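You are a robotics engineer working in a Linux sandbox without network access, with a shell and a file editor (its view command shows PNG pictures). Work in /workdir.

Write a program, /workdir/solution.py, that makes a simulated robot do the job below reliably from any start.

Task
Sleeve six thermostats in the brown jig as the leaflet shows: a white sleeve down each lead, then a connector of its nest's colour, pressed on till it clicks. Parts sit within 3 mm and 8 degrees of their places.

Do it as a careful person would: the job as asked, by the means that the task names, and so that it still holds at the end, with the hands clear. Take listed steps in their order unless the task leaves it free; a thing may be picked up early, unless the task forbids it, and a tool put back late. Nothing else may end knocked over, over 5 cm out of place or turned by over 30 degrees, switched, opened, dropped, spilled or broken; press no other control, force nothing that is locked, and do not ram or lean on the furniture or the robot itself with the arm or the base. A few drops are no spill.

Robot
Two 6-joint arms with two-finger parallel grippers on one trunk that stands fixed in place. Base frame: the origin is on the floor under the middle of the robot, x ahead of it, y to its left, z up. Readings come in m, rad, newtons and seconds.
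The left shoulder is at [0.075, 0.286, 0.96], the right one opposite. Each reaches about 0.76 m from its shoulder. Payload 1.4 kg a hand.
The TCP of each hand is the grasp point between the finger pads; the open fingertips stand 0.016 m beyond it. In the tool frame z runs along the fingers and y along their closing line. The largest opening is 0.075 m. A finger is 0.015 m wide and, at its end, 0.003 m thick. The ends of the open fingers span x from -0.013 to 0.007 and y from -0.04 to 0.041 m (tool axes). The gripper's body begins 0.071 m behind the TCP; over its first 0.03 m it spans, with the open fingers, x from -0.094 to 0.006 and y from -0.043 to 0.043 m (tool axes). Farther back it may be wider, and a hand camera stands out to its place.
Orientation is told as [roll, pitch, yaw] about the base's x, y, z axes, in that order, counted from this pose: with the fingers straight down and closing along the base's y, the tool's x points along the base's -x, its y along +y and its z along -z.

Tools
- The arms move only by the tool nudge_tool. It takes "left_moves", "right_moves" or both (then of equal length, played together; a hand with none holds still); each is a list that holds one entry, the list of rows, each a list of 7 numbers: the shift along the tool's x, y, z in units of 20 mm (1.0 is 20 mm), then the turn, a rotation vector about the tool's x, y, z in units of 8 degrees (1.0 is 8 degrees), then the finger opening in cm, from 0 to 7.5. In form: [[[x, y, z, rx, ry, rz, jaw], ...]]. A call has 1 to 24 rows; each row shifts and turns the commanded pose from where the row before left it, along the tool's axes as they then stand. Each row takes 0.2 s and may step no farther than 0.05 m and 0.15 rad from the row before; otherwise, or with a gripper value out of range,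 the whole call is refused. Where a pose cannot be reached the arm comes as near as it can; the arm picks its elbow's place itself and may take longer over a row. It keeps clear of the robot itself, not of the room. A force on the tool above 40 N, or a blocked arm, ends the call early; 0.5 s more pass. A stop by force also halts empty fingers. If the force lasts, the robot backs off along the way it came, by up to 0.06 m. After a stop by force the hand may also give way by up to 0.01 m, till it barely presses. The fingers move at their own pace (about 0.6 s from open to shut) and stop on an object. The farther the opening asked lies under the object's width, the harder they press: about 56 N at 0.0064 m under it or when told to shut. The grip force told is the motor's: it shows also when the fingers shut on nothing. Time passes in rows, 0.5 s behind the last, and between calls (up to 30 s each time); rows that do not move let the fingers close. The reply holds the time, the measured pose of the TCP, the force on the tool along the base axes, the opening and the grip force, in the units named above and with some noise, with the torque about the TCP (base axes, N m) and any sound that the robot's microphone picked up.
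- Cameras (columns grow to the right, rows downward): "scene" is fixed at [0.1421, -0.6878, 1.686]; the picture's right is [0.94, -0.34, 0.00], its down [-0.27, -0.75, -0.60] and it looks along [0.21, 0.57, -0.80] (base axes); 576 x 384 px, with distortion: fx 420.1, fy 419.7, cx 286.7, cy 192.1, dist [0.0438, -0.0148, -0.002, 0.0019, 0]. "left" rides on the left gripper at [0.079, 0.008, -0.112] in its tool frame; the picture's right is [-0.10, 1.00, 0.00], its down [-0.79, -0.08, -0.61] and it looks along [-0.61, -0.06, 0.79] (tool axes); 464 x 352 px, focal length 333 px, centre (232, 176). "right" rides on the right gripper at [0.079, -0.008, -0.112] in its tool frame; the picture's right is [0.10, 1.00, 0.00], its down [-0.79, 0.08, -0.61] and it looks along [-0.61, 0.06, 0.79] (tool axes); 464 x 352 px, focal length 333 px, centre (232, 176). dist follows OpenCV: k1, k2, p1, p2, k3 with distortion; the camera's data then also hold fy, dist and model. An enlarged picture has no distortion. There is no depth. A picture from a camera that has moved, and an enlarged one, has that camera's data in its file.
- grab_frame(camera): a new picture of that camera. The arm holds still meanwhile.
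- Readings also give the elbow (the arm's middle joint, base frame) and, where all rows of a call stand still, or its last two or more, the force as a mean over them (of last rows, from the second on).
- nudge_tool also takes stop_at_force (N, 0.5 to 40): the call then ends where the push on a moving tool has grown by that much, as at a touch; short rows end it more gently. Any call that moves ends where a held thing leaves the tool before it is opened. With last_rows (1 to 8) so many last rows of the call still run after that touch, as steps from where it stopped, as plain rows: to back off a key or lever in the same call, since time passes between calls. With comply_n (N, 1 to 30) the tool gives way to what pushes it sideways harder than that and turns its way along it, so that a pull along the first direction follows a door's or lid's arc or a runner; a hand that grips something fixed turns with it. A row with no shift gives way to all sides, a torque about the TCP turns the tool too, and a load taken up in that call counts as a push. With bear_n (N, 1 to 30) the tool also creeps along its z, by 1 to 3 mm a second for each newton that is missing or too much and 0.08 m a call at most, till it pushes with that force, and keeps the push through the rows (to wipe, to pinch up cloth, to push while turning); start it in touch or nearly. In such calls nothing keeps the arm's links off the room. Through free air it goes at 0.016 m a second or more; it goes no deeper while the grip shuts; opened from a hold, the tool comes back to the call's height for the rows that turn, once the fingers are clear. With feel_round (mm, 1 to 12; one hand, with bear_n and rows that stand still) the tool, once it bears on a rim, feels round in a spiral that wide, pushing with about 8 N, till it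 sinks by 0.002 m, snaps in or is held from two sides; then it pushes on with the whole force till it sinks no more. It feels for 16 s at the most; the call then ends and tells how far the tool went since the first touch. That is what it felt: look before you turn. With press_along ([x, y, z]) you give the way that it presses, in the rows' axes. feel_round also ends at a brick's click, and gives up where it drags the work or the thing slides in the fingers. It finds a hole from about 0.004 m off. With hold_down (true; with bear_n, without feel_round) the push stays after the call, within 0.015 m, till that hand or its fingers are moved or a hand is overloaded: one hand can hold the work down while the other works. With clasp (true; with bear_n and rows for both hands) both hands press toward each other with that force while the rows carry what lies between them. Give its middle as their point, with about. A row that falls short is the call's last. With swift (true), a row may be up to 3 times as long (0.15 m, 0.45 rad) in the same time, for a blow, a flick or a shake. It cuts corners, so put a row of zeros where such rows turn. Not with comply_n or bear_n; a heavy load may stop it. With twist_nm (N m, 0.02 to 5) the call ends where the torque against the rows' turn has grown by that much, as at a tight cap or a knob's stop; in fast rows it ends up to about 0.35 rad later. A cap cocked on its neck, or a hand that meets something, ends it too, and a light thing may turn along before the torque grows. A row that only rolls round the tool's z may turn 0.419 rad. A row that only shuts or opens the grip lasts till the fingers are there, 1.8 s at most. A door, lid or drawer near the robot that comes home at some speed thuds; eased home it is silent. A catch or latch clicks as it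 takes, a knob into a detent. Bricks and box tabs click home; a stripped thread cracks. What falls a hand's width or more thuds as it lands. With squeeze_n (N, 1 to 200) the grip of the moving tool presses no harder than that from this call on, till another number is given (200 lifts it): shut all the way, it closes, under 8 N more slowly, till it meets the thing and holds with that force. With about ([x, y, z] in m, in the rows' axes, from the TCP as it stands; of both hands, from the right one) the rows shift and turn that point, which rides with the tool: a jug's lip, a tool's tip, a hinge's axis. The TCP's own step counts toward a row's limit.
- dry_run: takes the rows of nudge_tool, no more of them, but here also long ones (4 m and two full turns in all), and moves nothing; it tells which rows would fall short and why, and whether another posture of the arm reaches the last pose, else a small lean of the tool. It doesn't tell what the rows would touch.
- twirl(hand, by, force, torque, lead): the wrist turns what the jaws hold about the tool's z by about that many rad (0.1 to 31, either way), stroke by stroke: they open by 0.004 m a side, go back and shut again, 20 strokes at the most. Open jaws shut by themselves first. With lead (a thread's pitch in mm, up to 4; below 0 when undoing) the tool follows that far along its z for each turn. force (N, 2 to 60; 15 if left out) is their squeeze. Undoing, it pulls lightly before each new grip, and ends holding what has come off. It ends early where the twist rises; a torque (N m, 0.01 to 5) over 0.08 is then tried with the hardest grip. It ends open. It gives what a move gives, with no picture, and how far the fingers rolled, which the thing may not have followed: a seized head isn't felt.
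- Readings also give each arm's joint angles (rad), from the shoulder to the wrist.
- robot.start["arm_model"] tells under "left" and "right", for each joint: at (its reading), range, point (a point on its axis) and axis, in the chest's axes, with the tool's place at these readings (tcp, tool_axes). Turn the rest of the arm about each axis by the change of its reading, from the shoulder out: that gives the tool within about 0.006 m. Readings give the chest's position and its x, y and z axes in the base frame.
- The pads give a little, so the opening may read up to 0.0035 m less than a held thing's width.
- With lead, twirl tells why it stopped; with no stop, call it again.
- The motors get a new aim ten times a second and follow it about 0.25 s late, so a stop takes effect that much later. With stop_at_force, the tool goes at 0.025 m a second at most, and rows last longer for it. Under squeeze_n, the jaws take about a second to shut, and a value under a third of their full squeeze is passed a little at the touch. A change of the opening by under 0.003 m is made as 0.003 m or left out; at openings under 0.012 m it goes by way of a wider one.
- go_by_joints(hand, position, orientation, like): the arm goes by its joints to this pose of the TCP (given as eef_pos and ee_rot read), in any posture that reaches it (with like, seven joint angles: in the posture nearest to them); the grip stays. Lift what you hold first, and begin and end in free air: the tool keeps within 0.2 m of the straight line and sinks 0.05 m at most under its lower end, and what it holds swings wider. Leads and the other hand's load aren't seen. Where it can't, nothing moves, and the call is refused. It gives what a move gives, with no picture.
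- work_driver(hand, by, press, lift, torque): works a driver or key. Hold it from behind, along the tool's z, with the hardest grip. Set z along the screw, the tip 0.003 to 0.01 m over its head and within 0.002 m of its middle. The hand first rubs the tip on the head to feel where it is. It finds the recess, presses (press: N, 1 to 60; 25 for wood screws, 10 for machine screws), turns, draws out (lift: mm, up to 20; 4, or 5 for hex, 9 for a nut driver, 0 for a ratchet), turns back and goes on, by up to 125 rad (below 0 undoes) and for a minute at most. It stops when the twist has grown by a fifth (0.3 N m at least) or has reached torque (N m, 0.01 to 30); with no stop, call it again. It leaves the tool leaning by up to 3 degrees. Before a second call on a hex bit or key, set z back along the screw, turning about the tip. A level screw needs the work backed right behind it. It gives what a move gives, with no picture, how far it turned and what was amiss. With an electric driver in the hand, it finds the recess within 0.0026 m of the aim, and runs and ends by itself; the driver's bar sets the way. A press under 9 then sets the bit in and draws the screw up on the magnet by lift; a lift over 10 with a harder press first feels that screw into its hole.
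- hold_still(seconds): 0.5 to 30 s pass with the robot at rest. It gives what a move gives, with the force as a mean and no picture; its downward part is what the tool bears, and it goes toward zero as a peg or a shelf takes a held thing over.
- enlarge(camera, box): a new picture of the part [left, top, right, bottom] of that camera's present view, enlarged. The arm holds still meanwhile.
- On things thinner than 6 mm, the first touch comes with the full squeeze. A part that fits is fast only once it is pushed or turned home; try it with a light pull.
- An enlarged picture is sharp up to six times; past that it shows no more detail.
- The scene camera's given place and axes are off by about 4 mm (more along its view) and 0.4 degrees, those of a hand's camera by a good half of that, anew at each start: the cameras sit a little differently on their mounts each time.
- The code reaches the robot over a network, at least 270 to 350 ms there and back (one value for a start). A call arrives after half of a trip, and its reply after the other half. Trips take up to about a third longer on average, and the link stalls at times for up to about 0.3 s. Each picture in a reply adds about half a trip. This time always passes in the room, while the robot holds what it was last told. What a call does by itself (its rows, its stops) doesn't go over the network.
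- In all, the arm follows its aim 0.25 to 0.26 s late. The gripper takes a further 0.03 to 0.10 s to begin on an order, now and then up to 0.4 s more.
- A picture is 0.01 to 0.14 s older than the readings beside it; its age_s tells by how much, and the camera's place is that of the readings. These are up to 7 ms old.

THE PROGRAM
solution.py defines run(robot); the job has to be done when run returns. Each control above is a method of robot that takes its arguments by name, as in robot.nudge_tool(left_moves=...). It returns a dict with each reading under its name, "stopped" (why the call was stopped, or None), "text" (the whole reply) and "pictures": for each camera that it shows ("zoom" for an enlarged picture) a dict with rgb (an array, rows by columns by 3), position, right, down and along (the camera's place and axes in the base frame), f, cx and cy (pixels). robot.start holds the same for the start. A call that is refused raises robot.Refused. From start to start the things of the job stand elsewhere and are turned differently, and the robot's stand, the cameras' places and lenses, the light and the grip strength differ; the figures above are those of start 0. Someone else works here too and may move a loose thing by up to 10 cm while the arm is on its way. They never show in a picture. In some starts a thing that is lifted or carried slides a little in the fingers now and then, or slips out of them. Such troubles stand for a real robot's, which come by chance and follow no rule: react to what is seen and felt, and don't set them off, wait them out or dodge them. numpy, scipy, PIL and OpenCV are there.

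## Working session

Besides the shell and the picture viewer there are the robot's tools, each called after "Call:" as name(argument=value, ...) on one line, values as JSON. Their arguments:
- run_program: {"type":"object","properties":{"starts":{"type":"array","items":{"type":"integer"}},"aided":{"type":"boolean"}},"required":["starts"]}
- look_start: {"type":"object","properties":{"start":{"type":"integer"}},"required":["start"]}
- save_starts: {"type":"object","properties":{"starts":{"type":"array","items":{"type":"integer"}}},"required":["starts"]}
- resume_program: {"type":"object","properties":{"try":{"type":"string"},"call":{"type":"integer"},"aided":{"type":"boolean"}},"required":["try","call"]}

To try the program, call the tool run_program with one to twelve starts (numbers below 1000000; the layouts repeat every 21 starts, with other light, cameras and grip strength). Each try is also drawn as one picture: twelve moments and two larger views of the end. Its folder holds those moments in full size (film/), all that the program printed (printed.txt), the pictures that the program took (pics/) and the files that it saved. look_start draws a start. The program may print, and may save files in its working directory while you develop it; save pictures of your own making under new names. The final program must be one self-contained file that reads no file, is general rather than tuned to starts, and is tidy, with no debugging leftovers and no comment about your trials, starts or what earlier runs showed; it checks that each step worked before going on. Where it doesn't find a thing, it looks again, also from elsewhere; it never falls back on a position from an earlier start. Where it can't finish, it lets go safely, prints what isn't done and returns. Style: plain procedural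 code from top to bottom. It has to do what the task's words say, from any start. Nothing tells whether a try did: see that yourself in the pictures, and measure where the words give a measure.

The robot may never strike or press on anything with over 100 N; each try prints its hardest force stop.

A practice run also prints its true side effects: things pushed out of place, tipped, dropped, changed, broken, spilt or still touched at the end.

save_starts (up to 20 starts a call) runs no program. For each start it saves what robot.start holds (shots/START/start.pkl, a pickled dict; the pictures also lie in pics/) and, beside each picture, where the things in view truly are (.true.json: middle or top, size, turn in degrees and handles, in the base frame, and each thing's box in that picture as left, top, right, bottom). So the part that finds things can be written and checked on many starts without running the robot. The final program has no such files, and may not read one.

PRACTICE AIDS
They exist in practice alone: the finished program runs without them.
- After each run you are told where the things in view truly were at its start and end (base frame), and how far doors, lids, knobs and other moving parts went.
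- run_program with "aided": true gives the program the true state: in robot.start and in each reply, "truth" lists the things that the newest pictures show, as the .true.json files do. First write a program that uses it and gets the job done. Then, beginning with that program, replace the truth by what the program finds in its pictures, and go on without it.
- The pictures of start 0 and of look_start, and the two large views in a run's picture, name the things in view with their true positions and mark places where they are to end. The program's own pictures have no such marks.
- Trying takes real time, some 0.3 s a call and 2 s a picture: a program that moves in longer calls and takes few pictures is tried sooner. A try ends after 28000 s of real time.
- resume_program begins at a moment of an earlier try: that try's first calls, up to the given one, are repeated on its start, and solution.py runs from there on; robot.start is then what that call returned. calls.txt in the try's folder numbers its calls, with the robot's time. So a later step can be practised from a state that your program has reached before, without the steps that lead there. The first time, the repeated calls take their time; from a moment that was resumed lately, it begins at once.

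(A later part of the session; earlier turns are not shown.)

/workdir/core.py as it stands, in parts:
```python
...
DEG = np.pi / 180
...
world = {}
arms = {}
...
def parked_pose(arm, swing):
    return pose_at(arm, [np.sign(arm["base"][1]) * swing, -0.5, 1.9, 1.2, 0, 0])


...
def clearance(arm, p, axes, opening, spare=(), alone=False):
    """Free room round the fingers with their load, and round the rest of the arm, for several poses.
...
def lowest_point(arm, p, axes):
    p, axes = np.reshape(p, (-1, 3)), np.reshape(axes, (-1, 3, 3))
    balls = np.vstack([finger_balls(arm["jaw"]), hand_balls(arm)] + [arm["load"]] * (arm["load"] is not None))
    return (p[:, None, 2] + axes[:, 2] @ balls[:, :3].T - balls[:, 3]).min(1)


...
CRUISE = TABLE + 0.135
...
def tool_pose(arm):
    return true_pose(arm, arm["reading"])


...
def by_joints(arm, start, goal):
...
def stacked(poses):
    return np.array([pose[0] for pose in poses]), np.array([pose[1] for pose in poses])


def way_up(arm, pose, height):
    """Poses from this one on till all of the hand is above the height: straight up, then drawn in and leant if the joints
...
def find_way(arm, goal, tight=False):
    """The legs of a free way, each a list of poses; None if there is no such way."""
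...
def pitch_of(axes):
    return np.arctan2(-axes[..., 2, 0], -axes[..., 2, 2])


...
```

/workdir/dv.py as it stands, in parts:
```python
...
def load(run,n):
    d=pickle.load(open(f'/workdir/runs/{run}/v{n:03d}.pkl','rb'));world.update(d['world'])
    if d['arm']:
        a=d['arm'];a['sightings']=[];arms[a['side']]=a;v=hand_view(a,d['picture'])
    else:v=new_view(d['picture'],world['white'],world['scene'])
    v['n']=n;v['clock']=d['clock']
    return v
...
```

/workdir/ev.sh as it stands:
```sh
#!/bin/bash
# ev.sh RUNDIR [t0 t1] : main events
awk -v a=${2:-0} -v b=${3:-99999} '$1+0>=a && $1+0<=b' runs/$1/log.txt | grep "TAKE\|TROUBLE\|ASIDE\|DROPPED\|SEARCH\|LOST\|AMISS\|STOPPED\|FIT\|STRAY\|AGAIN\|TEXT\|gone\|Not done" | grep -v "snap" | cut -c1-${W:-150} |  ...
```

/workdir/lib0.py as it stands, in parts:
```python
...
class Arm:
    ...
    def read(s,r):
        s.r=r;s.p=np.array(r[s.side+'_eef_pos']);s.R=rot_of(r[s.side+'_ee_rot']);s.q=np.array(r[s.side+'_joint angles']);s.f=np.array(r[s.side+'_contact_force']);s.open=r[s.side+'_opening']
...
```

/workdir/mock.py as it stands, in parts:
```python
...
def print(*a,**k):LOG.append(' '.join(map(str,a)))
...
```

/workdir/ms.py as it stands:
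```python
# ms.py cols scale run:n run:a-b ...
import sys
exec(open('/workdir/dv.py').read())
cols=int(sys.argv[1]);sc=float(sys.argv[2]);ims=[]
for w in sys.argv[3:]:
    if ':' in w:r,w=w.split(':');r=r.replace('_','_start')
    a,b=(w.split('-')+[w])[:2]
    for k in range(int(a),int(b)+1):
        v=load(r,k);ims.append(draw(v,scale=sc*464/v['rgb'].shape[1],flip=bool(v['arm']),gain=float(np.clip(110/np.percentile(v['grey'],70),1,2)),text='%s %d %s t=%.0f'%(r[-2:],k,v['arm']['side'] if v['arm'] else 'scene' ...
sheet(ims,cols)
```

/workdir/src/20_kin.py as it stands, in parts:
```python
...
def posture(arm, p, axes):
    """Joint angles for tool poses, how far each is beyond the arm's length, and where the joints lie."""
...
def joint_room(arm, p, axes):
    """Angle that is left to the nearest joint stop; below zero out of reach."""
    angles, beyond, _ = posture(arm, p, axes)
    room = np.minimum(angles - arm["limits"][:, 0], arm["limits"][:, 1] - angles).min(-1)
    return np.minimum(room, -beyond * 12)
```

```bash
cd /workdir && awk '$2>984 && $2<995' runs/038_start1024/calls.txt; python3 ms.py 4 0.8 038_1024:144-148 >/dev/null;  sed -n 1,94p src/30_move.py; grep -h "^ *[0-9.]* shut sleeve" runs/03[68]*/log.txt | awk '{print $4}' | sort -n | uniq -c | tr '\n' ';'
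```

```text
519 986.7 s nudge_tool
520 987.0 s enlarge
521 988.4 s nudge_tool
522 989.6 s nudge_tool
523 990.9 s nudge_tool
524 992.0 s nudge_tool
525 993.2 s nudge_tool


# ---------------------------------------------------------------- moving

# Spread of what makes the true hand differ from its reading: joint offsets, sag of the
# joints under the arm's weight, and the shift and tilt of the arm's foot.
ERROR_SPREAD = np.r_[np.full(6, 1.5 * DEG), np.full(4, 2.0 * DEG), np.full(3, 8 * MM), np.full(2, 0.3 * DEG)]
SWING_PLAY = 0.15 * DEG
CRUISE = TABLE + 0.135
PAD_GIVE = 3.5 * MM


def error_basis(arm, p, axes):
    """Shift and turn of the hand (6 rows) for each kind of error (columns)."""
    joints = posture(arm, p, axes)[2]
    across = joints["across"]
    hinges = [(UP, arm["base"]), (across, joints["shoulder"]), (across, joints["elbow"]), (across, joints["knuckle"]),
              (joints["pivot"], joints["wrist"]), (axes[:, 2], joints["wrist"])]
    columns = [np.r_[np.cross(axis, p - at), axis] for axis, at in hinges]
    weight = joints["wrist"] + 0.05 * axes[:, 2]
    columns += [columns[i] * dot(np.cross(weight - hinges[i][1], -UP), hinges[i][0]) / lever
                for i, lever in ((1, 0.5), (2, 0.4), (3, 0.2), (4, 0.2))]
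    columns += [np.r_[e, 0, 0, 0] for e in np.eye(3)]
    columns += [np.r_[np.cross(e, p - arm["base"]), e] for e in np.eye(3)[:2]]
    return np.array(columns).T


def pose_error(arm, p, axes):
    basis = error_basis(arm, p, axes)
    return basis @ arm["errors"] + basis[:, 0] * arm["slack"]


def follow_swing(arm, p, axes):
    """The arm trails its first motor by the play of the gear."""
    swing = heading(p + axes @ arm["wrist"] - arm["base"])
    arm["slack"] = np.clip(arm["slack"] - wrap(swing - arm.get("swing", swing)), -SWING_PLAY, SWING_PLAY)
    arm["swing"] = swing


def learn_errors(arm, reading, tool, information):
    """Fit the arm's errors to all the times that its camera saw where the hand truly was; the newest counts most."""
    basis = error_basis(arm, *reading)
    error = np.r_[tool[0] - reading[0], turn_of(tool[1] @ reading[1].T)] - basis[:, 0] * arm["slack"]
    to_camera = np.eye(6)
    to_camera[:3, 3:] = np.cross(np.eye(3), tool[1] @ arm["mount"][0]).T
    doubt = np.linalg.inv(to_camera.T @ information @ to_camera + np.diag(np.repeat([400.0, 4.0], 3)))
    arm["sightings"] = arm["sightings"][-40:] + [(basis, error, doubt)]
    total, pull = np.diag(1 / ERROR_SPREAD ** 2), np.zeros(len(ERROR_SPREAD))
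    for age, (basis, error, doubt) in enumerate(reversed(arm["sightings"])):
        weight = np.linalg.inv(doubt + np.diag(np.repeat([0.5 * MM, 0.15 * DEG], 3) ** 2) * (1 + age))
        total, pull = total + basis.T @ weight @ basis, pull + basis.T @ weight @ error
    arm["errors"] = np.linalg.solve(total, pull)


def true_pose(arm, reading):
    error = pose_error(arm, *reading)
    return reading[0] + error[:3], turn(error[3:]) @ reading[1]


def reading_for(arm, p, axes):
    error = pose_error(arm, p, axes)
    error = pose_error(arm, p - error[:3], turn(-error[3:]) @ axes)
    return p - error[:3], turn(-error[3:]) @ axes


def tool_pose(arm):
    return true_pose(arm, arm["reading"])


def take_readings(reply):
    world["clock"] = reply["clock"]
    for side, arm in arms.items():
        arm["reading"] = (np.array(reply[side + "_eef_pos"]),
                          Rotation.from_euler("xyz", reply[side + "_ee_rot"]).as_matrix() @ TOOL_DOWN)
        follow_swing(arm, *arm["reading"])
        arm["opening"] = reply[side + "_opening"]
        arm["force"] = np.array(reply[side + "_contact_force"])


def play(arm, poses, rest=0, **options):
    """Send the commanded pose through these poses, told as readings. Returns the last reply."""
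    rows = []
    for p, axes in poses:
        rows.append([*local(arm["aim"], p) / 0.02, *turn_of(arm["aim"][1].T @ axes) / (8 * DEG), arm["jaw"] * 100])
        arm["aim"] = (p, axes)
    for p, axes in poses[:-2]:
        follow_swing(arm, p, axes)
    rows += [[0, 0, 0, 0, 0, 0, arm["jaw"] * 100]] * rest
    for first in range(0, len(rows), 24):
        moves = {arm["side"] + "_moves": [np.array(rows[first:first + 24], float).tolist()]}
        try:
            reply = world["robot"].nudge_tool(**moves, **options)
        except world["robot"].Refused as refusal:
            arm["aim"] = arm["reading"]
      1 0.0;      7 3.5;     11 3.6;     15 3.8;     10 3.9;     26 4.0;      9 4.1;     44 4.2;      9 4.3;
```

View /workdir/pics/a.png

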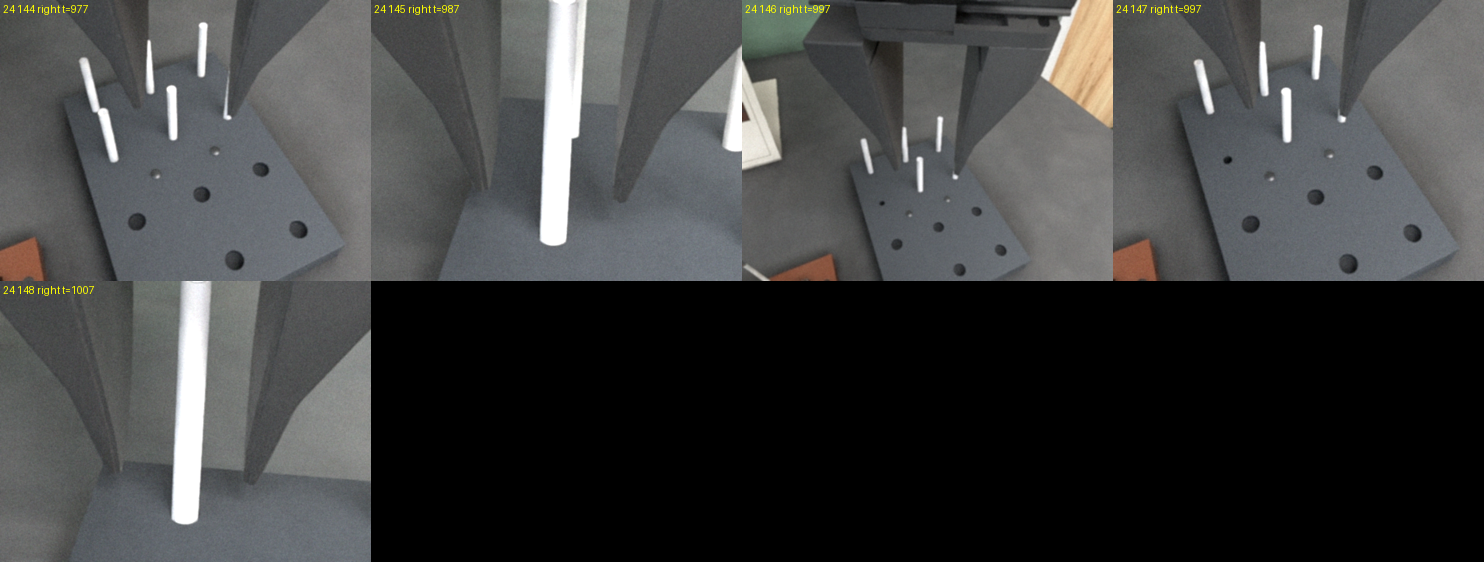

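```bash
cd /workdir && N=42 W=140 ./ev.sh 038_start1014 0 1500
```

```text
  84.0 TAKE connector red right cost 0.71 pitch 7.5 grip [12.78  0.   17.2 ] 20.0
 114.9 ASIDE connector [ 273.94 -337.36  747.5 ]
 154.1 TAKE connector red right cost 0.65 pitch -30.0 grip [12.86  0.    9.  ] 20.0
 185.8 ASIDE connector [ 256.53 -255.98  747.5 ]
 194.0    TEXT nudge_tool ['heard: thud', 'stopped in row 8 (right hand): the held thing left the tool; the commanded pose is now the measur
 196.3 STOPPED right stopped in row 8 (right hand): the held thing left the tool; the commanded pose is now the measured one [1.5 0.1 1.5]
 196.3 TROUBLE: a part slipped out of the right hand
 196.3 LOST connector [ 258.62 -256.58  806.52]
 199.6 SEARCH connector
 217.8 TAKE connector red right cost 0.13 pitch -15.0 grip [-13.01   0.    18.86] 20.0
 247.3 ASIDE connector [ 329.13 -268.93  747.5 ]
 272.2 TAKE thermostat yellow right cost 0.2 pitch 25.0 grip [ 0.  0. 32.] 22.4
 291.8 FIT thermostat 0 0.07 25.33
 359.2 TAKE thermostat yellow right cost 0.08 pitch 25.0 grip [ 0.  0. 32.] 22.4
 377.0 FIT thermostat 1 0.0 25.07
 436.2 gone thermostat yellow [ 216.74 -706.68  767.  ]
 436.2 TROUBLE: a thermostat is no longer where it was
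 446.2 TAKE thermostat yellow right cost 0.67 pitch 40.0 grip [ 0.  0. 32.] 22.4
 466.3 ASIDE thermostat [ 588.61 -324.88  740.  ]
 498.6 TAKE thermostat yellow right cost 1.08 pitch 17.5 grip [ 0.  0. 32.] 22.4
 498.6    TEXT nudge_tool ['right hand out of reach, approached as far as the arm can: row 13 (row 13: joint 4 at its end (1 is at the shoul
 505.9    TEXT nudge_tool ['right hand out of reach, approached as far as the arm can: row 1 (row 1: joint 4 at its end (1 is at the shoulde
 507.0    TEXT nudge_tool ["right hand out of reach, approached as far as the arm can: row 1 (row 1: the arm can't take that pose from this 
 508.0    TEXT nudge_tool ["right hand out of reach, approached as far as the arm can: row 1 (row 1: the arm can't take that pose from this 
 509.0 TROUBLE: the right arm did not get to its goal
 515.7 TAKE thermostat yellow right cost 1.62 pitch 17.5 grip [ 0.  0. 32.] 22.4
 546.4    TEXT nudge_tool ['stopped in row 2 (right hand): the force on the tool passed its limit at 47 N (the readings are from after the s
 548.1 STOPPED right stopped in row 2 (right hand): the force on the tool passed its limit at 47 N (the readings are from after the stop); t
 548.1 TROUBLE: the right hand met something
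 555.2 TROUBLE: a thermostat does not show where it should
 560.9 TROUBLE: a thermostat does not show where it should
 573.6 TAKE thermostat yellow right cost 1.31 pitch 10.0 grip [ 0.  0. 32.] 22.4
 592.3 FIT thermostat 2 0.97 9.88
 659.5 TAKE thermostat yellow right cost 5.11 pitch 47.5 grip [ 0.  0. 45.] 22.4
 666.2    TEXT nudge_tool ['right hand out of reach, approached as far as the arm can: row 3 (row 3: the arm is stretched; short by 0.009 m 
 667.6    TEXT nudge_tool ['right hand out of reach, approached as far as the arm can: row 1 (row 1: the arm is stretched; short by 0.011 m 
 668.6    TEXT nudge_tool ['right hand out of reach, approached as far as the arm can: row 2 (row 2: the arm is stretched; short by 0.006 m 
 669.9    TEXT nudge_tool ['right hand out of reach, approached as far as the arm can: row 2 (row 2: the arm is stretched; short by 0.007 m 
 671.1 TROUBLE: the right arm did not get to its goal
 671.1    TEXT nudge_tool ['right hand out of reach, approached as far as the arm can: row 2 (row 2: the arm is stretched; short by 0.019 m 
 675.4    TEXT nudge_tool ["right hand out of reach, approached as far as the arm can: row 1 (row 1: the arm can't take that pose from this 
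 683.0 TAKE thermostat yellow right cost 1.44 pitch 55.0 grip [ 0.  0. 45.] 22.4
```

```bash
cd /workdir && N=40 W=140 ./ev.sh 038_start1017 0 1500; grep TROUBLE runs/038_start1017/log.txt | cut -d' ' -f2- | sed 's/^ *[0-9.]* //' | sort | uniq -c
```

```text
  75.1 SEARCH thermostat
 100.6 STRAY [ 524.28 -151.58  765.    616.33 -321.04  745.  ] None
 125.5 STRAY [343.69 267.52 745.   385.01 245.06 745.  ] None
 186.5 TAKE connector red right cost 1.15 pitch 7.5 grip [-12.78  -0.    17.3 ] 20.0
 217.3 ASIDE connector [ 363.71 -117.94  747.5 ]
 268.2 TAKE connector yellow right cost 2.2 pitch 22.5 grip [-13.46   0.    20.47] 14.0
 297.7 ASIDE connector [288.66 -54.36 747.5 ]
 333.2 TAKE thermostat yellow left cost 0.08 pitch 25.0 grip [ 0.  0. 32.] 22.4
 353.4 FIT thermostat 3 0.1 24.94
 427.5 TAKE thermostat yellow left cost 0.08 pitch 25.0 grip [ 0.  0. 32.] 22.4
 445.7 FIT thermostat 0 0.0 24.92
 503.0 TAKE thermostat yellow left cost 4.18 pitch 32.5 grip [ 0.  0. 32.] 22.4
 520.0 FIT thermostat 2 2.44 32.96
 587.8 TROUBLE: no free way for the left arm
 587.8 TROUBLE: no free way for the left arm
 587.8 TROUBLE: no free way for the left arm
 587.8 TROUBLE: no free way for the left arm
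 587.8 TROUBLE: no free way for the left arm
 587.8 TROUBLE: no free way for the left arm
 587.8 TROUBLE: no free way for the left arm
 587.8 TROUBLE: no free way for the left arm
 587.8 TROUBLE: no free way for the left arm
 587.8 TROUBLE: no free way for the left arm
 587.8 TROUBLE: no free way for the left arm
 587.8 TROUBLE: no free way for the left arm
 587.8 TROUBLE: no free way for the left arm
 587.8 TROUBLE: no free way for the left arm
 587.8 TROUBLE: no free way for the left arm
 587.8 TROUBLE: no free way for the left arm
 587.8 TROUBLE: no free way for the left arm
 587.8 TROUBLE: no free way for the left arm
 587.8 TROUBLE: no free way for the left arm
 587.8 TROUBLE: no free way for the left arm
 587.8 SEARCH thermostat
 599.5 TROUBLE: no free way for the left arm
 603.3 TROUBLE: no free way for the left arm
 603.3 TROUBLE: no free way for the left arm
 603.3 SEARCH thermostat
 606.9 TROUBLE: no free way for the left arm
 606.9 SEARCH thermostat
     17 TROUBLE in fit: no free way for the left arm
     27 TROUBLE: no free way for the left arm
      2 TROUBLE: the sleeve could not be fitted
```

```bash
cd /workdir && grep -n "" runs/038_start1017/log.txt | awk -F: '$2+0>565 && $2+0<604' | grep -v "lower\|A step" | uniq -f2 | cut -c1-170 | head -14; cat > /tmp/t7.py <<'EOF'
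exec(open('/workdir/dv.py').read())
import glob
def state(run,n):
    w,a=pickle.load(open(f'/workdir/runs/{run}/end.pkl','rb'));arms.update(a);return load(run,n)
ns=[n for n in range(60,140) if 570<pickle.load(open(f'/workdir/runs/038_start1017/v{n:03d}.pkl','rb'))[1].get('clock',0)<610] if 0 else []
EOF
grep -n "def load" -A12 dv.py | cut -c1-200
```

```text
136: 571.7   thermostat [103, 104] [ 0.31 -0.1   0.37] [ 0.72 -0.64  0.35] 0.82
137: 571.7 seated? [ 0.64 -0.77  0.55] [ 0.33 -0.62  0.1 ]
138: 587.8 TROUBLE: no free way for the left arm
178: 587.8 SEARCH thermostat
179: 599.5 TROUBLE: no free way for the left arm
185: 603.3 SEARCH thermostat
4:def load(run,n):
5-    d=pickle.load(open(f'/workdir/runs/{run}/v{n:03d}.pkl','rb'));world.update(d['world'])
6-    if d['arm']:
7-        a=d['arm'];a['sightings']=[];arms[a['side']]=a;v=hand_view(a,d['picture'])
8-    else:v=new_view(d['picture'],world['white'],world['scene'])
9-    v['n']=n;v['clock']=d['clock']
10-    return v
11-def draw(v,pts=(),lines=(),scale=2,flip=False,gain=1.0,text=None):
12-    im=Image.fromarray(np.clip(v['rgb']*gain,0,255).astype(np.uint8));im=im.resize((int(im.width*scale),int(im.height*scale)),Image.BICUBIC);d=ImageDraw.Draw(im)
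13-    for P,c in pts:
14-        P=np.asarray(P);px=project(v,P) if P.shape[-1]==3 else P
15-        for u,w in (px.reshape(-1,2)+0.5)*scale-0.5:d.ellipse([u-1.2,w-1.2,u+1.2,w+1.2],fill=c)
16-    for P,c in lines:
```

```bash
cd /workdir && cat > /tmp/t7.py <<'EOF'
exec(open('/workdir/dv.py').read())
w,a=pickle.load(open('/workdir/runs/038_start1017/end.pkl','rb'));arms.update(a)
for n in range(103,112):
    v=load('038_start1017',n);print(n,round(v['clock']),v['arm'] and v['arm']['side'],v['arm'] and (tool_pose(v['arm'])[0]*1000).round())
EOF
python3 /tmp/t7.py; awk '$2>570 && $2<606' runs/038_start1017/calls.txt | tr '\n' ';'; sed -n 178,190p runs/038_start1017/log.txt | cut -c1-150; python3 ms.py 4 0.7 038_1017:103-108 >/dev/null
```

```text
103 572 left [480.  77. 784.]
104 572 right [515. -49. 878.]
105 614 right [ 464. -219.  904.]
106 614 right [ 464. -218.  904.]
107 623 right [ 533. -161.  784.]
108 687 right [ 467. -215.  901.]
109 687 right [ 467. -214.  901.]
110 697 right [ 577. -160.  782.]
111 756 right [ 461. -206.  900.]
312 570.5 s nudge_tool;313 571.7 s nudge_tool;314 572.0 s enlarge;315 572.5 s enlarge;316 576.8 s nudge_tool;317 583.1 s nudge_tool;318 584.4 s nudge_tool;319 587.8 s nudge_tool;320 599.5 s nudge_tool;321 603.3 s nudge_tool; 587.8 SEARCH thermostat
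 599.5 TROUBLE: no free way for the left arm
A step failed: no free way for the left arm
 603.3 TROUBLE: no free way for the left arm
A step failed: no free way for the left arm
 603.3 TROUBLE: no free way for the left arm
A step failed: no free way for the left arm
 603.3 SEARCH thermostat
 606.9 TROUBLE: no free way for the left arm
A step failed: no free way for the left arm
 606.9 SEARCH thermostat
 606.9 TROUBLE: no free way for the left arm
A step failed: no free way for the left arm
```

View /workdir/pics/a.png

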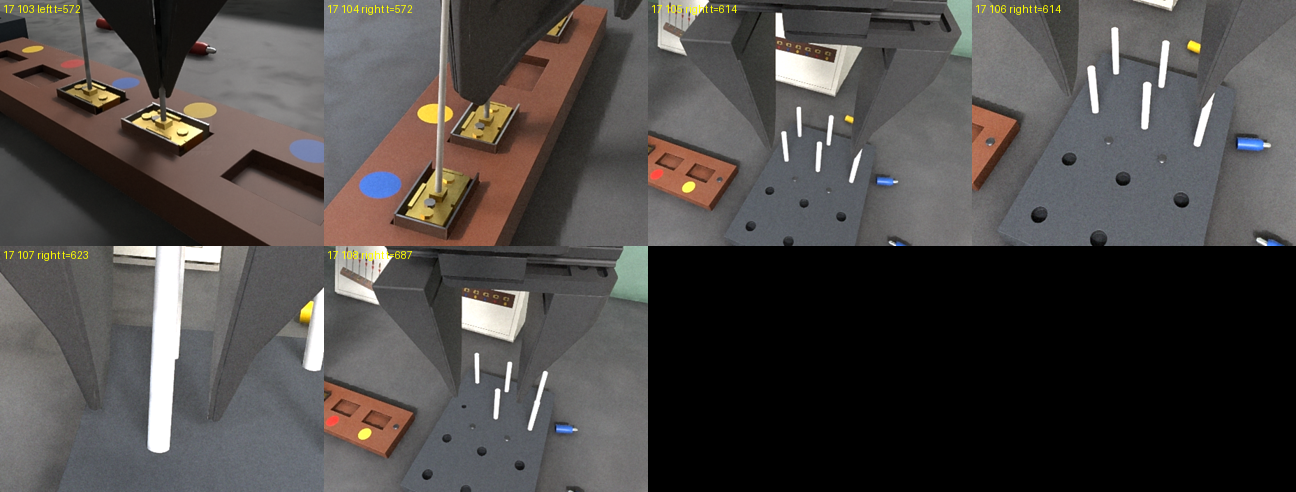

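```bash
cd /workdir && cat > /tmp/t7.py <<'EOF'
exec(open('/workdir/dv.py').read())
np.set_printoptions(precision=2,suppress=True,linewidth=200)
w,a=pickle.load(open('/workdir/runs/038_start1017/end.pkl','rb'));arms.update(a);world.update(w)
a=arms['left'];s=tool_pose(a);print(s[0]*1000,pitch_of(s[1])/DEG,posture(a,*s)[0],'room',joint_room(a,*s),'jaw',a['jaw'],'low',lowest_point(a,*s),'clear',clearance(a,*s,a['jaw']))
goal=parked_pose(a,0.9)
for height in (CRUISE,CRUISE+0.04,CRUISE+0.1):
    up=way_up(a,s,height);print(height,up and len(up))
    if up:
        p,ax=stacked(up);print(' room',joint_room(a,p,ax));print(' clear',np.array(clearance(a,p,ax,a['jaw']))*1000)
        mid=by_joints(a,up[-1],goal);p,ax=stacked(mid);print(' mid low',(lowest_point(a,p,ax).min()-CRUISE)*1000,'room',joint_room(a,p,ax).min(),np.array(clearance(a,p,ax,a['jaw'])).min(1)*1000)
print(find_way(a,goal,True) is not None)
EOF
python3 /tmp/t7.py; cat src/20_kin.py | sed -n 1,70p
```

```text
[ 202.95  478.65 1004.91] 30.871343575000292 [ 0.9 -0.5  1.9  1.2 -0.   0. ] room 0.5787479582354691 jaw 0.05 low [0.99] clear (array([0.12]), array([0.06]))
0.875 3
 room [0.58 0.58 0.58]
 clear [[115.76 115.76 115.76]
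 [ 56.18  56.18  56.18]]
 mid low 113.66461095368896 room 0.5758554510681153 [116.03  55.94]
0.915 3
 room [0.58 0.58 0.58]
 clear [[115.76 115.76 115.76]
 [ 56.18  56.18  56.18]]
 mid low 113.66461095368896 room 0.5758554510681153 [116.03  55.94]
0.975 3
 room [0.58 0.58 0.58]
 clear [[115.76 115.76 115.76]
 [ 56.18  56.18  56.18]]
 mid low 113.66461095368896 room 0.5758554510681153 [116.03  55.94]
True


# ---------------------------------------------------------------- kinematics

def new_arm(side, start):
    model = start["arm_model"][side]
    moving = [0, 1, 3, 4, 5, 6]
    chest = np.array(start["chest position"])
    points = np.array(model["point"])[moving] + chest
    axes = unit(np.array(model["axis"])[moving])
    tcp = np.array(model["tcp"]) + chest
    frame = Rotation.from_matrix(np.array(model["tool_axes"]).T).as_matrix()
    wrist = points[4] + axes[4] * dot(points[5] - points[4], axes[4])
    arm = dict(side=side, base=flat(points[0]) + UP * points[1][2], wrist=frame.T @ (wrist - tcp),
               links=(norm(flat(points[1] - points[0])), norm(points[2] - points[1]),
                      norm(points[3] - points[2]), norm(wrist - points[3])),
               jaw=0.075, load=None, errors=np.zeros(len(ERROR_SPREAD)), sightings=[], slack=0.0, parked=0, parking=False,
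               shift=np.zeros(3), white=np.ones(3))
    across = np.cross(UP, unit(flat(wrist - arm["base"])))
    senses = np.sign(dot(axes, np.array([UP, across, across, across, np.cross(wrist - points[3], across), frame[:, 2]])))
    limits = (np.array(model["range"])[moving] - np.array(model["at"])[moving][:, None]) * senses[:, None]
    arm["limits"] = np.sort(limits + posture(arm, tcp, frame)[0][:, None], axis=1)
    # With the hand turned square to the arm, two joints line up and the wrist swings wildly.
    arm["limits"][4] = arm["limits"][4].clip(-80 * DEG, 80 * DEG)
    camera = start["pictures"][side]
    lens = frame.T @ np.stack([camera["right"], camera["down"], camera["along"]], 1)
    arm["mount"] = (local((tcp, frame), camera["position"]), Rotation.from_matrix(lens).as_matrix())
    return arm


def posture(arm, p, axes):
    """Joint angles for tool poses, how far each is beyond the arm's length, and where the joints lie."""
    reach, upper, fore, link = arm["links"]
    wrist = p + axes @ arm["wrist"]
    out = unit(flat(wrist - arm["base"]))
    across = np.cross(UP, out)
    z = axes[..., 2]
    ahead = unit(z - dot(z, across)[..., None] * across)
    knuckle = wrist - link * ahead
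    shoulder = arm["base"] + reach * out
    u, v = dot(knuckle - shoulder, out), (knuckle - shoulder)[..., 2]
    bend = np.arccos(np.clip((u * u + v * v - upper ** 2 - fore ** 2) / (2 * upper * fore), -1, 1))
    lift = np.arctan2(u, v) - np.arctan2(fore * np.sin(bend), upper + fore * np.cos(bend))
    pitch = np.arctan2(dot(ahead, out), ahead[..., 2]) % (2 * np.pi) - lift - bend
    pivot = np.cross(ahead, across)
    roll = np.arctan2(dot(np.cross(axes[..., 0], pivot), z), -dot(pivot, axes[..., 0]))
    angles = np.stack([heading(out), lift, bend, pitch, np.arcsin(np.clip(dot(z, across), -1, 1)), roll], -1)
    elbow = shoulder + upper * (np.sin(lift)[..., None] * out + np.cos(lift)[..., None] * UP)
    joints = dict(shoulder=shoulder, elbow=elbow, knuckle=knuckle, wrist=wrist, across=across, pivot=pivot)
    return angles, np.hypot(u, v) - upper - fore, joints


def pose_at(arm, angles):
    reach, upper, fore, link = arm["links"]
    swing, lift, bend, pitch, side, roll = angles
    out = np.array([np.cos(swing), np.sin(swing), 0.0])
    across = np.cross(UP, out)
    along = [np.sin(a) * out + np.cos(a) * UP for a in np.cumsum([lift, bend, pitch])]
    z = np.cos(side) * along[2] + np.sin(side) * across
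    x = turn(z * roll) @ np.cross(across, along[2])
    axes = np.stack([x, np.cross(z, x), z], 1)
    wrist = arm["base"] + reach * out + upper * along[0] + fore * along[1] + link * along[2]
    return wrist - axes @ arm["wrist"], axes


def joint_room(arm, p, axes):
    """Angle that is left to the nearest joint stop; below zero out of reach."""
    angles, beyond, _ = posture(arm, p, axes)
    room = np.minimum(angles - arm["limits"][:, 0], arm["limits"][:, 1] - angles).min(-1)
    return np.minimum(room, -beyond * 12)
```

```bash
cd /workdir; ls; wc -l src/*; cat src/30_move.py
```

```text
a1.py
a2.py
a3.py
a4.py
a5.py
a6.py
b1.py
b2.py
base.py
build.py
c1.py
c2.py
c3.py
c4.py
c5.py
c6.py
c7.py
c8.py
cam.py
core.py
dv.py
e1.py
e2.py
e3.py
e4.py
e5.py
e6.py
e7.py
e8.py
ed.py
ev.sh
feat.npy
gh.py
gh2.py
kin.py
layouts.pkl
lg.sh
lib0.py
lr.sh
mk.sh
mk_layouts.py
mock.py
mock_extra.py
mocklog
mont.py
ms.py
p1.py
p2.py
p3.py
pics
runs
sh.py
shots
solution.py
src
src_bak1
src_bak2
src_bak3
src_bak4
src_bak5
start0
t1.py
t10.py
t11.py
t12.py
t13.py
t2.py
t20.py
t21.py
t22.pkl
t22.py
t23.py
t24.pkl
t24.py
t25.py
t3.py
t4.py
t5.py
t6.py
t7.py
t8.py
t9.py
tr.py
tt.sh
x0.py
x1.py
x5.py
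x6.py
    38 src/00_head.py
    57 src/10_geom.py
    70 src/20_kin.py
   121 src/25_room.py
   236 src/30_move.py
   178 src/40_see.py
   169 src/50_bench.py
   237 src/60_parts.py
   331 src/62_survey.py
   206 src/63_strays.py
   421 src/65_plan.py
   200 src/70_handle.py
   333 src/75_fit.py
    95 src/80_start.py
   237 src/90_job.py
  2929 total


# ---------------------------------------------------------------- moving

# Spread of what makes the true hand differ from its reading: joint offsets, sag of the
# joints under the arm's weight, and the shift and tilt of the arm's foot.
ERROR_SPREAD = np.r_[np.full(6, 1.5 * DEG), np.full(4, 2.0 * DEG), np.full(3, 8 * MM), np.full(2, 0.3 * DEG)]
SWING_PLAY = 0.15 * DEG
CRUISE = TABLE + 0.135
PAD_GIVE = 3.5 * MM


def error_basis(arm, p, axes):
    """Shift and turn of the hand (6 rows) for each kind of error (columns)."""
    joints = posture(arm, p, axes)[2]
    across = joints["across"]
    hinges = [(UP, arm["base"]), (across, joints["shoulder"]), (across, joints["elbow"]), (across, joints["knuckle"]),
              (joints["pivot"], joints["wrist"]), (axes[:, 2], joints["wrist"])]
    columns = [np.r_[np.cross(axis, p - at), axis] for axis, at in hinges]
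    weight = joints["wrist"] + 0.05 * axes[:, 2]
    columns += [columns[i] * dot(np.cross(weight - hinges[i][1], -UP), hinges[i][0]) / lever
                for i, lever in ((1, 0.5), (2, 0.4), (3, 0.2), (4, 0.2))]
    columns += [np.r_[e, 0, 0, 0] for e in np.eye(3)]
    columns += [np.r_[np.cross(e, p - arm["base"]), e] for e in np.eye(3)[:2]]
    return np.array(columns).T


def pose_error(arm, p, axes):
    basis = error_basis(arm, p, axes)
    return basis @ arm["errors"] + basis[:, 0] * arm["slack"]


def follow_swing(arm, p, axes):
    """The arm trails its first motor by the play of the gear."""
    swing = heading(p + axes @ arm["wrist"] - arm["base"])
    arm["slack"] = np.clip(arm["slack"] - wrap(swing - arm.get("swing", swing)), -SWING_PLAY, SWING_PLAY)
    arm["swing"] = swing


def learn_errors(arm, reading, tool, information):
    """Fit the arm's errors to all the times that its camera saw where the hand truly was; the newest counts most."""
    basis = error_basis(arm, *reading)
    error = np.r_[tool[0] - reading[0], turn_of(tool[1] @ reading[1].T)] - basis[:, 0] * arm["slack"]
    to_camera = np.eye(6)
    to_camera[:3, 3:] = np.cross(np.eye(3), tool[1] @ arm["mount"][0]).T
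    doubt = np.linalg.inv(to_camera.T @ information @ to_camera + np.diag(np.repeat([400.0, 4.0], 3)))
    arm["sightings"] = arm["sightings"][-40:] + [(basis, error, doubt)]
    total, pull = np.diag(1 / ERROR_SPREAD ** 2), np.zeros(len(ERROR_SPREAD))
    for age, (basis, error, doubt) in enumerate(reversed(arm["sightings"])):
        weight = np.linalg.inv(doubt + np.diag(np.repeat([0.5 * MM, 0.15 * DEG], 3) ** 2) * (1 + age))
        total, pull = total + basis.T @ weight @ basis, pull + basis.T @ weight @ error
    arm["errors"] = np.linalg.solve(total, pull)


def true_pose(arm, reading):
    error = pose_error(arm, *reading)
    return reading[0] + error[:3], turn(error[3:]) @ reading[1]


def reading_for(arm, p, axes):
    error = pose_error(arm, p, axes)
    error = pose_error(arm, p - error[:3], turn(-error[3:]) @ axes)
    return p - error[:3], turn(-error[3:]) @ axes


def tool_pose(arm):
    return true_pose(arm, arm["reading"])


def take_readings(reply):
    world["clock"] = reply["clock"]
    for side, arm in arms.items():
        arm["reading"] = (np.array(reply[side + "_eef_pos"]),
                          Rotation.from_euler("xyz", reply[side + "_ee_rot"]).as_matrix() @ TOOL_DOWN)
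        follow_swing(arm, *arm["reading"])
        arm["opening"] = reply[side + "_opening"]
        arm["force"] = np.array(reply[side + "_contact_force"])


def play(arm, poses, rest=0, **options):
    """Send the commanded pose through these poses, told as readings. Returns the last reply."""
    rows = []
    for p, axes in poses:
        rows.append([*local(arm["aim"], p) / 0.02, *turn_of(arm["aim"][1].T @ axes) / (8 * DEG), arm["jaw"] * 100])
        arm["aim"] = (p, axes)
    for p, axes in poses[:-2]:
        follow_swing(arm, p, axes)
    rows += [[0, 0, 0, 0, 0, 0, arm["jaw"] * 100]] * rest
    for first in range(0, len(rows), 24):
        moves = {arm["side"] + "_moves": [np.array(rows[first:first + 24], float).tolist()]}
        try:
            reply = world["robot"].nudge_tool(**moves, **options)
        except world["robot"].Refused as refusal:
            arm["aim"] = arm["reading"]
            raise Trouble("a move was refused: %s" % refusal) from None
        take_readings(reply)
        if reply["stopped"]:
            log("STOPPED", arm["side"], reply["stopped"], arm["force"]) #dbg
            arm["aim"] = arm["reading"]
            break
    if arm["load"] is not None and (arm["opening"] < arm["width"] - PAD_GIVE or "left the tool" in reply["text"]):
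        arm["load"] = None
        raise Trouble("a part slipped out of the %s hand" % arm["side"])
    return reply


def straight(start, goal, pace=0.03, swing=0.12):
    spin = turn_of(goal[1] @ start[1].T)
    count = int(max(norm(goal[0] - start[0]) / pace, norm(spin) / swing)) + 1
    return [(start[0] + t * (goal[0] - start[0]), turn(t * spin) @ start[1]) for t in np.arange(1, count + 1) / count]


def by_joints(arm, start, goal):
    first, last = posture(arm, *start)[0], posture(arm, *goal)[0]
    count = 2
    while True:
        poses = [pose_at(arm, first + t * (last - first)) for t in np.linspace(0, 1, count + 1)]
        excess = max(max(norm(b[0] - a[0]) / 0.04, norm(turn_of(b[1] @ a[1].T)) / 0.14) for a, b in zip(poses, poses[1:]))
        if excess <= 1:
            return poses[1:]
        count = int(count * excess) + 1


def stacked(poses):
    return np.array([pose[0] for pose in poses]), np.array([pose[1] for pose in poses])


def way_up(arm, pose, height):
    """Poses from this one on till all of the hand is above the height: straight up, then drawn in and leant if the joints
    need that. None if the hand cannot get so high."""
    p, axes = pose
    out, room = unit(flat(p - arm["base"])), joint_room(arm, p, axes) - 0.001
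    choices = [(pull, lean) for pull in np.arange(0, 0.21, 0.02) for lean in np.arange(-30, 41, 10) * DEG]
    choices.sort(key=lambda c: c[0] + 0.1 * abs(c[1]))
    turned = turn(np.array([lean * np.cross(out, UP) for _, lean in choices])) @ axes
    points = np.array([p - pull * out for pull, _ in choices])
    points[:, 2] += np.maximum(height - lowest_point(arm, points, turned), 0)
    good = np.flatnonzero(joint_room(arm, points, turned) > min(0.06, room))
    if not len(good):
        return None
    upright = straight(pose, (flat(p) + points[good[0], 2] * UP, axes), 0.02)
    poses = [pose] + upright[:np.cumprod(joint_room(arm, *stacked(upright)) > min(0.06, room)).sum()]
    return poses + straight(poses[-1], (points[good[0]], turned[good[0]]), 0.02)


def way_is_free(arm, poses, tight):
    """The way must keep its distance, less of it if tight; it may be about as close to things as its two ends are."""
    p, axes = stacked(poses)
    p, axes = np.vstack([p, (p[1:] + p[:-1]) / 2]), np.vstack([axes, axes[1:]])
    ends = [0, len(poses) - 1]
    room = joint_room(arm, p, axes)
    if room.min() < min(0.02, room[ends].min() - (0.03 if tight else 0.001)):
        return False
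    wanted, slack = ((1 * MM, 3 * MM), 4 * MM) if tight else ((6 * MM, 10 * MM), 1 * MM)
    return all(gaps.min() > min(least, gaps[ends].min() - slack) for gaps, least in zip(clearance(arm, p, axes, arm["jaw"]), wanted))


def find_way(arm, goal, tight=False):
    """The legs of a free way, each a list of poses; None if there is no such way."""
    start = tool_pose(arm)
    if norm(goal[0] - start[0]) < 0.07 and norm(turn_of(goal[1] @ start[1].T)) < 0.5:
        if way_is_free(arm, [start] + straight(start, goal, 0.01), False):
            return [straight(start, goal)]
    swings = [posture(arm, *pose)[0][0] for pose in (start, goal)]
    tucked = [[], [pose_at(arm, [np.mean(swings), 0.1, 1.5, 1.0, 0, 0])],
              [pose_at(arm, [swing, -0.4, 1.8, 1.0, 0, 0]) for swing in swings]]
    for between in tucked:
        for height in (CRUISE, CRUISE + 0.04, CRUISE + 0.1):
            up, down = way_up(arm, start, height), way_up(arm, goal, height)
            if up is None or down is None:
                continue
            stops = [up[-1]] + between + [down[-1]]
            middle = sum((by_joints(arm, a, b) for a, b in zip(stops, stops[1:])), [])
            if lowest_point(arm, *stacked(middle)).min() > CRUISE - 0.012 and way_is_free(arm, up + middle + down[::-1], tight):
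                return [up[1:] + middle] + [down[-2::-1]] * int(norm(down[-1][0] - goal[0]) > 5 * MM)
    return None


def follow(arm, poses, within):
    """Go through poses and come to rest near the last one."""
    for _ in range(4):
        arm["aim"] = arm["reading"]
        readings = [arm["aim"]]
        for pose in poses:
            readings += straight(readings[-1], reading_for(arm, *pose), 0.048, 0.148)
        if play(arm, readings[1:-1] + straight(readings[-2], readings[-1], 0.008, 0.05), 1)["stopped"]:
            raise Trouble("the %s arm was stopped on its way" % arm["side"])
        here, poses = tool_pose(arm), poses[-1:]
        if norm(poses[0][0] - here[0]) < within and norm(turn_of(poses[0][1] @ here[1].T)) < 2 * DEG:
            return
    log("off goal", arm["side"], (poses[0][0] - here[0]) / MM, turn_of(poses[0][1] @ here[1].T) / DEG) #dbg
    if norm(poses[0][0] - here[0]) > 2 * within:
        raise Trouble("the %s arm did not get to its goal" % arm["side"])


def travel(arm, p, axes):
    """Take the hand to a pose through free air, over the top of the things on the bench."""
    other = other_arm(arm)
    may_yield = not arm["parking"] and other["load"] is None
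    for swing in [None] + [swing for swing in PARKING_SWINGS if may_yield and swing > other["parked"]]:
        if swing:
            park(other, swing)
        last_try = not may_yield or other["parked"] >= PARKING_SWINGS[-1]
        if arms_gap(arm, p, axes, arm["jaw"], other, tool_pose(other))[0] > (0.012 if last_try else 0.025):
            legs = find_way(arm, (p, axes)) or (last_try or other["parked"]) and find_way(arm, (p, axes), True)
            if legs:
                arm["parked"] = 0
                for leg in legs:
                    follow(arm, leg, 4 * MM if len(legs) > 1 else 10 * MM)
                return
    raise Trouble("no free way for the %s arm" % arm["side"])


def park(arm, swing=PARKING_SWINGS[0]):
    """Fold the arm up to its own side, out of the way of the other one and of the scene camera."""
    if arm["parked"] == swing:
        return
    arm["parking"] = True
    try:
        travel(arm, *parked_pose(arm, swing))
    finally:
        arm["parking"] = False
    arm["parked"] = swing


def step(arm, shift=np.zeros(3), spin=np.zeros(3), about=None, pace=0.01, rest=0, **options):
    """Shift the commanded pose, and turn it about a point."""
    p, axes = arm["aim"]
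    lever = np.zeros(3) if about is None else tool_pose(arm)[0] - about
    goal = (p + shift + turn(spin) @ lever - lever, turn(spin) @ axes)
    return play(arm, straight(arm["aim"], goal, pace), rest, **options)


def set_jaw(arm, opening, **options):
    arm["jaw"] = opening
    return play(arm, [], 1, **options)
```

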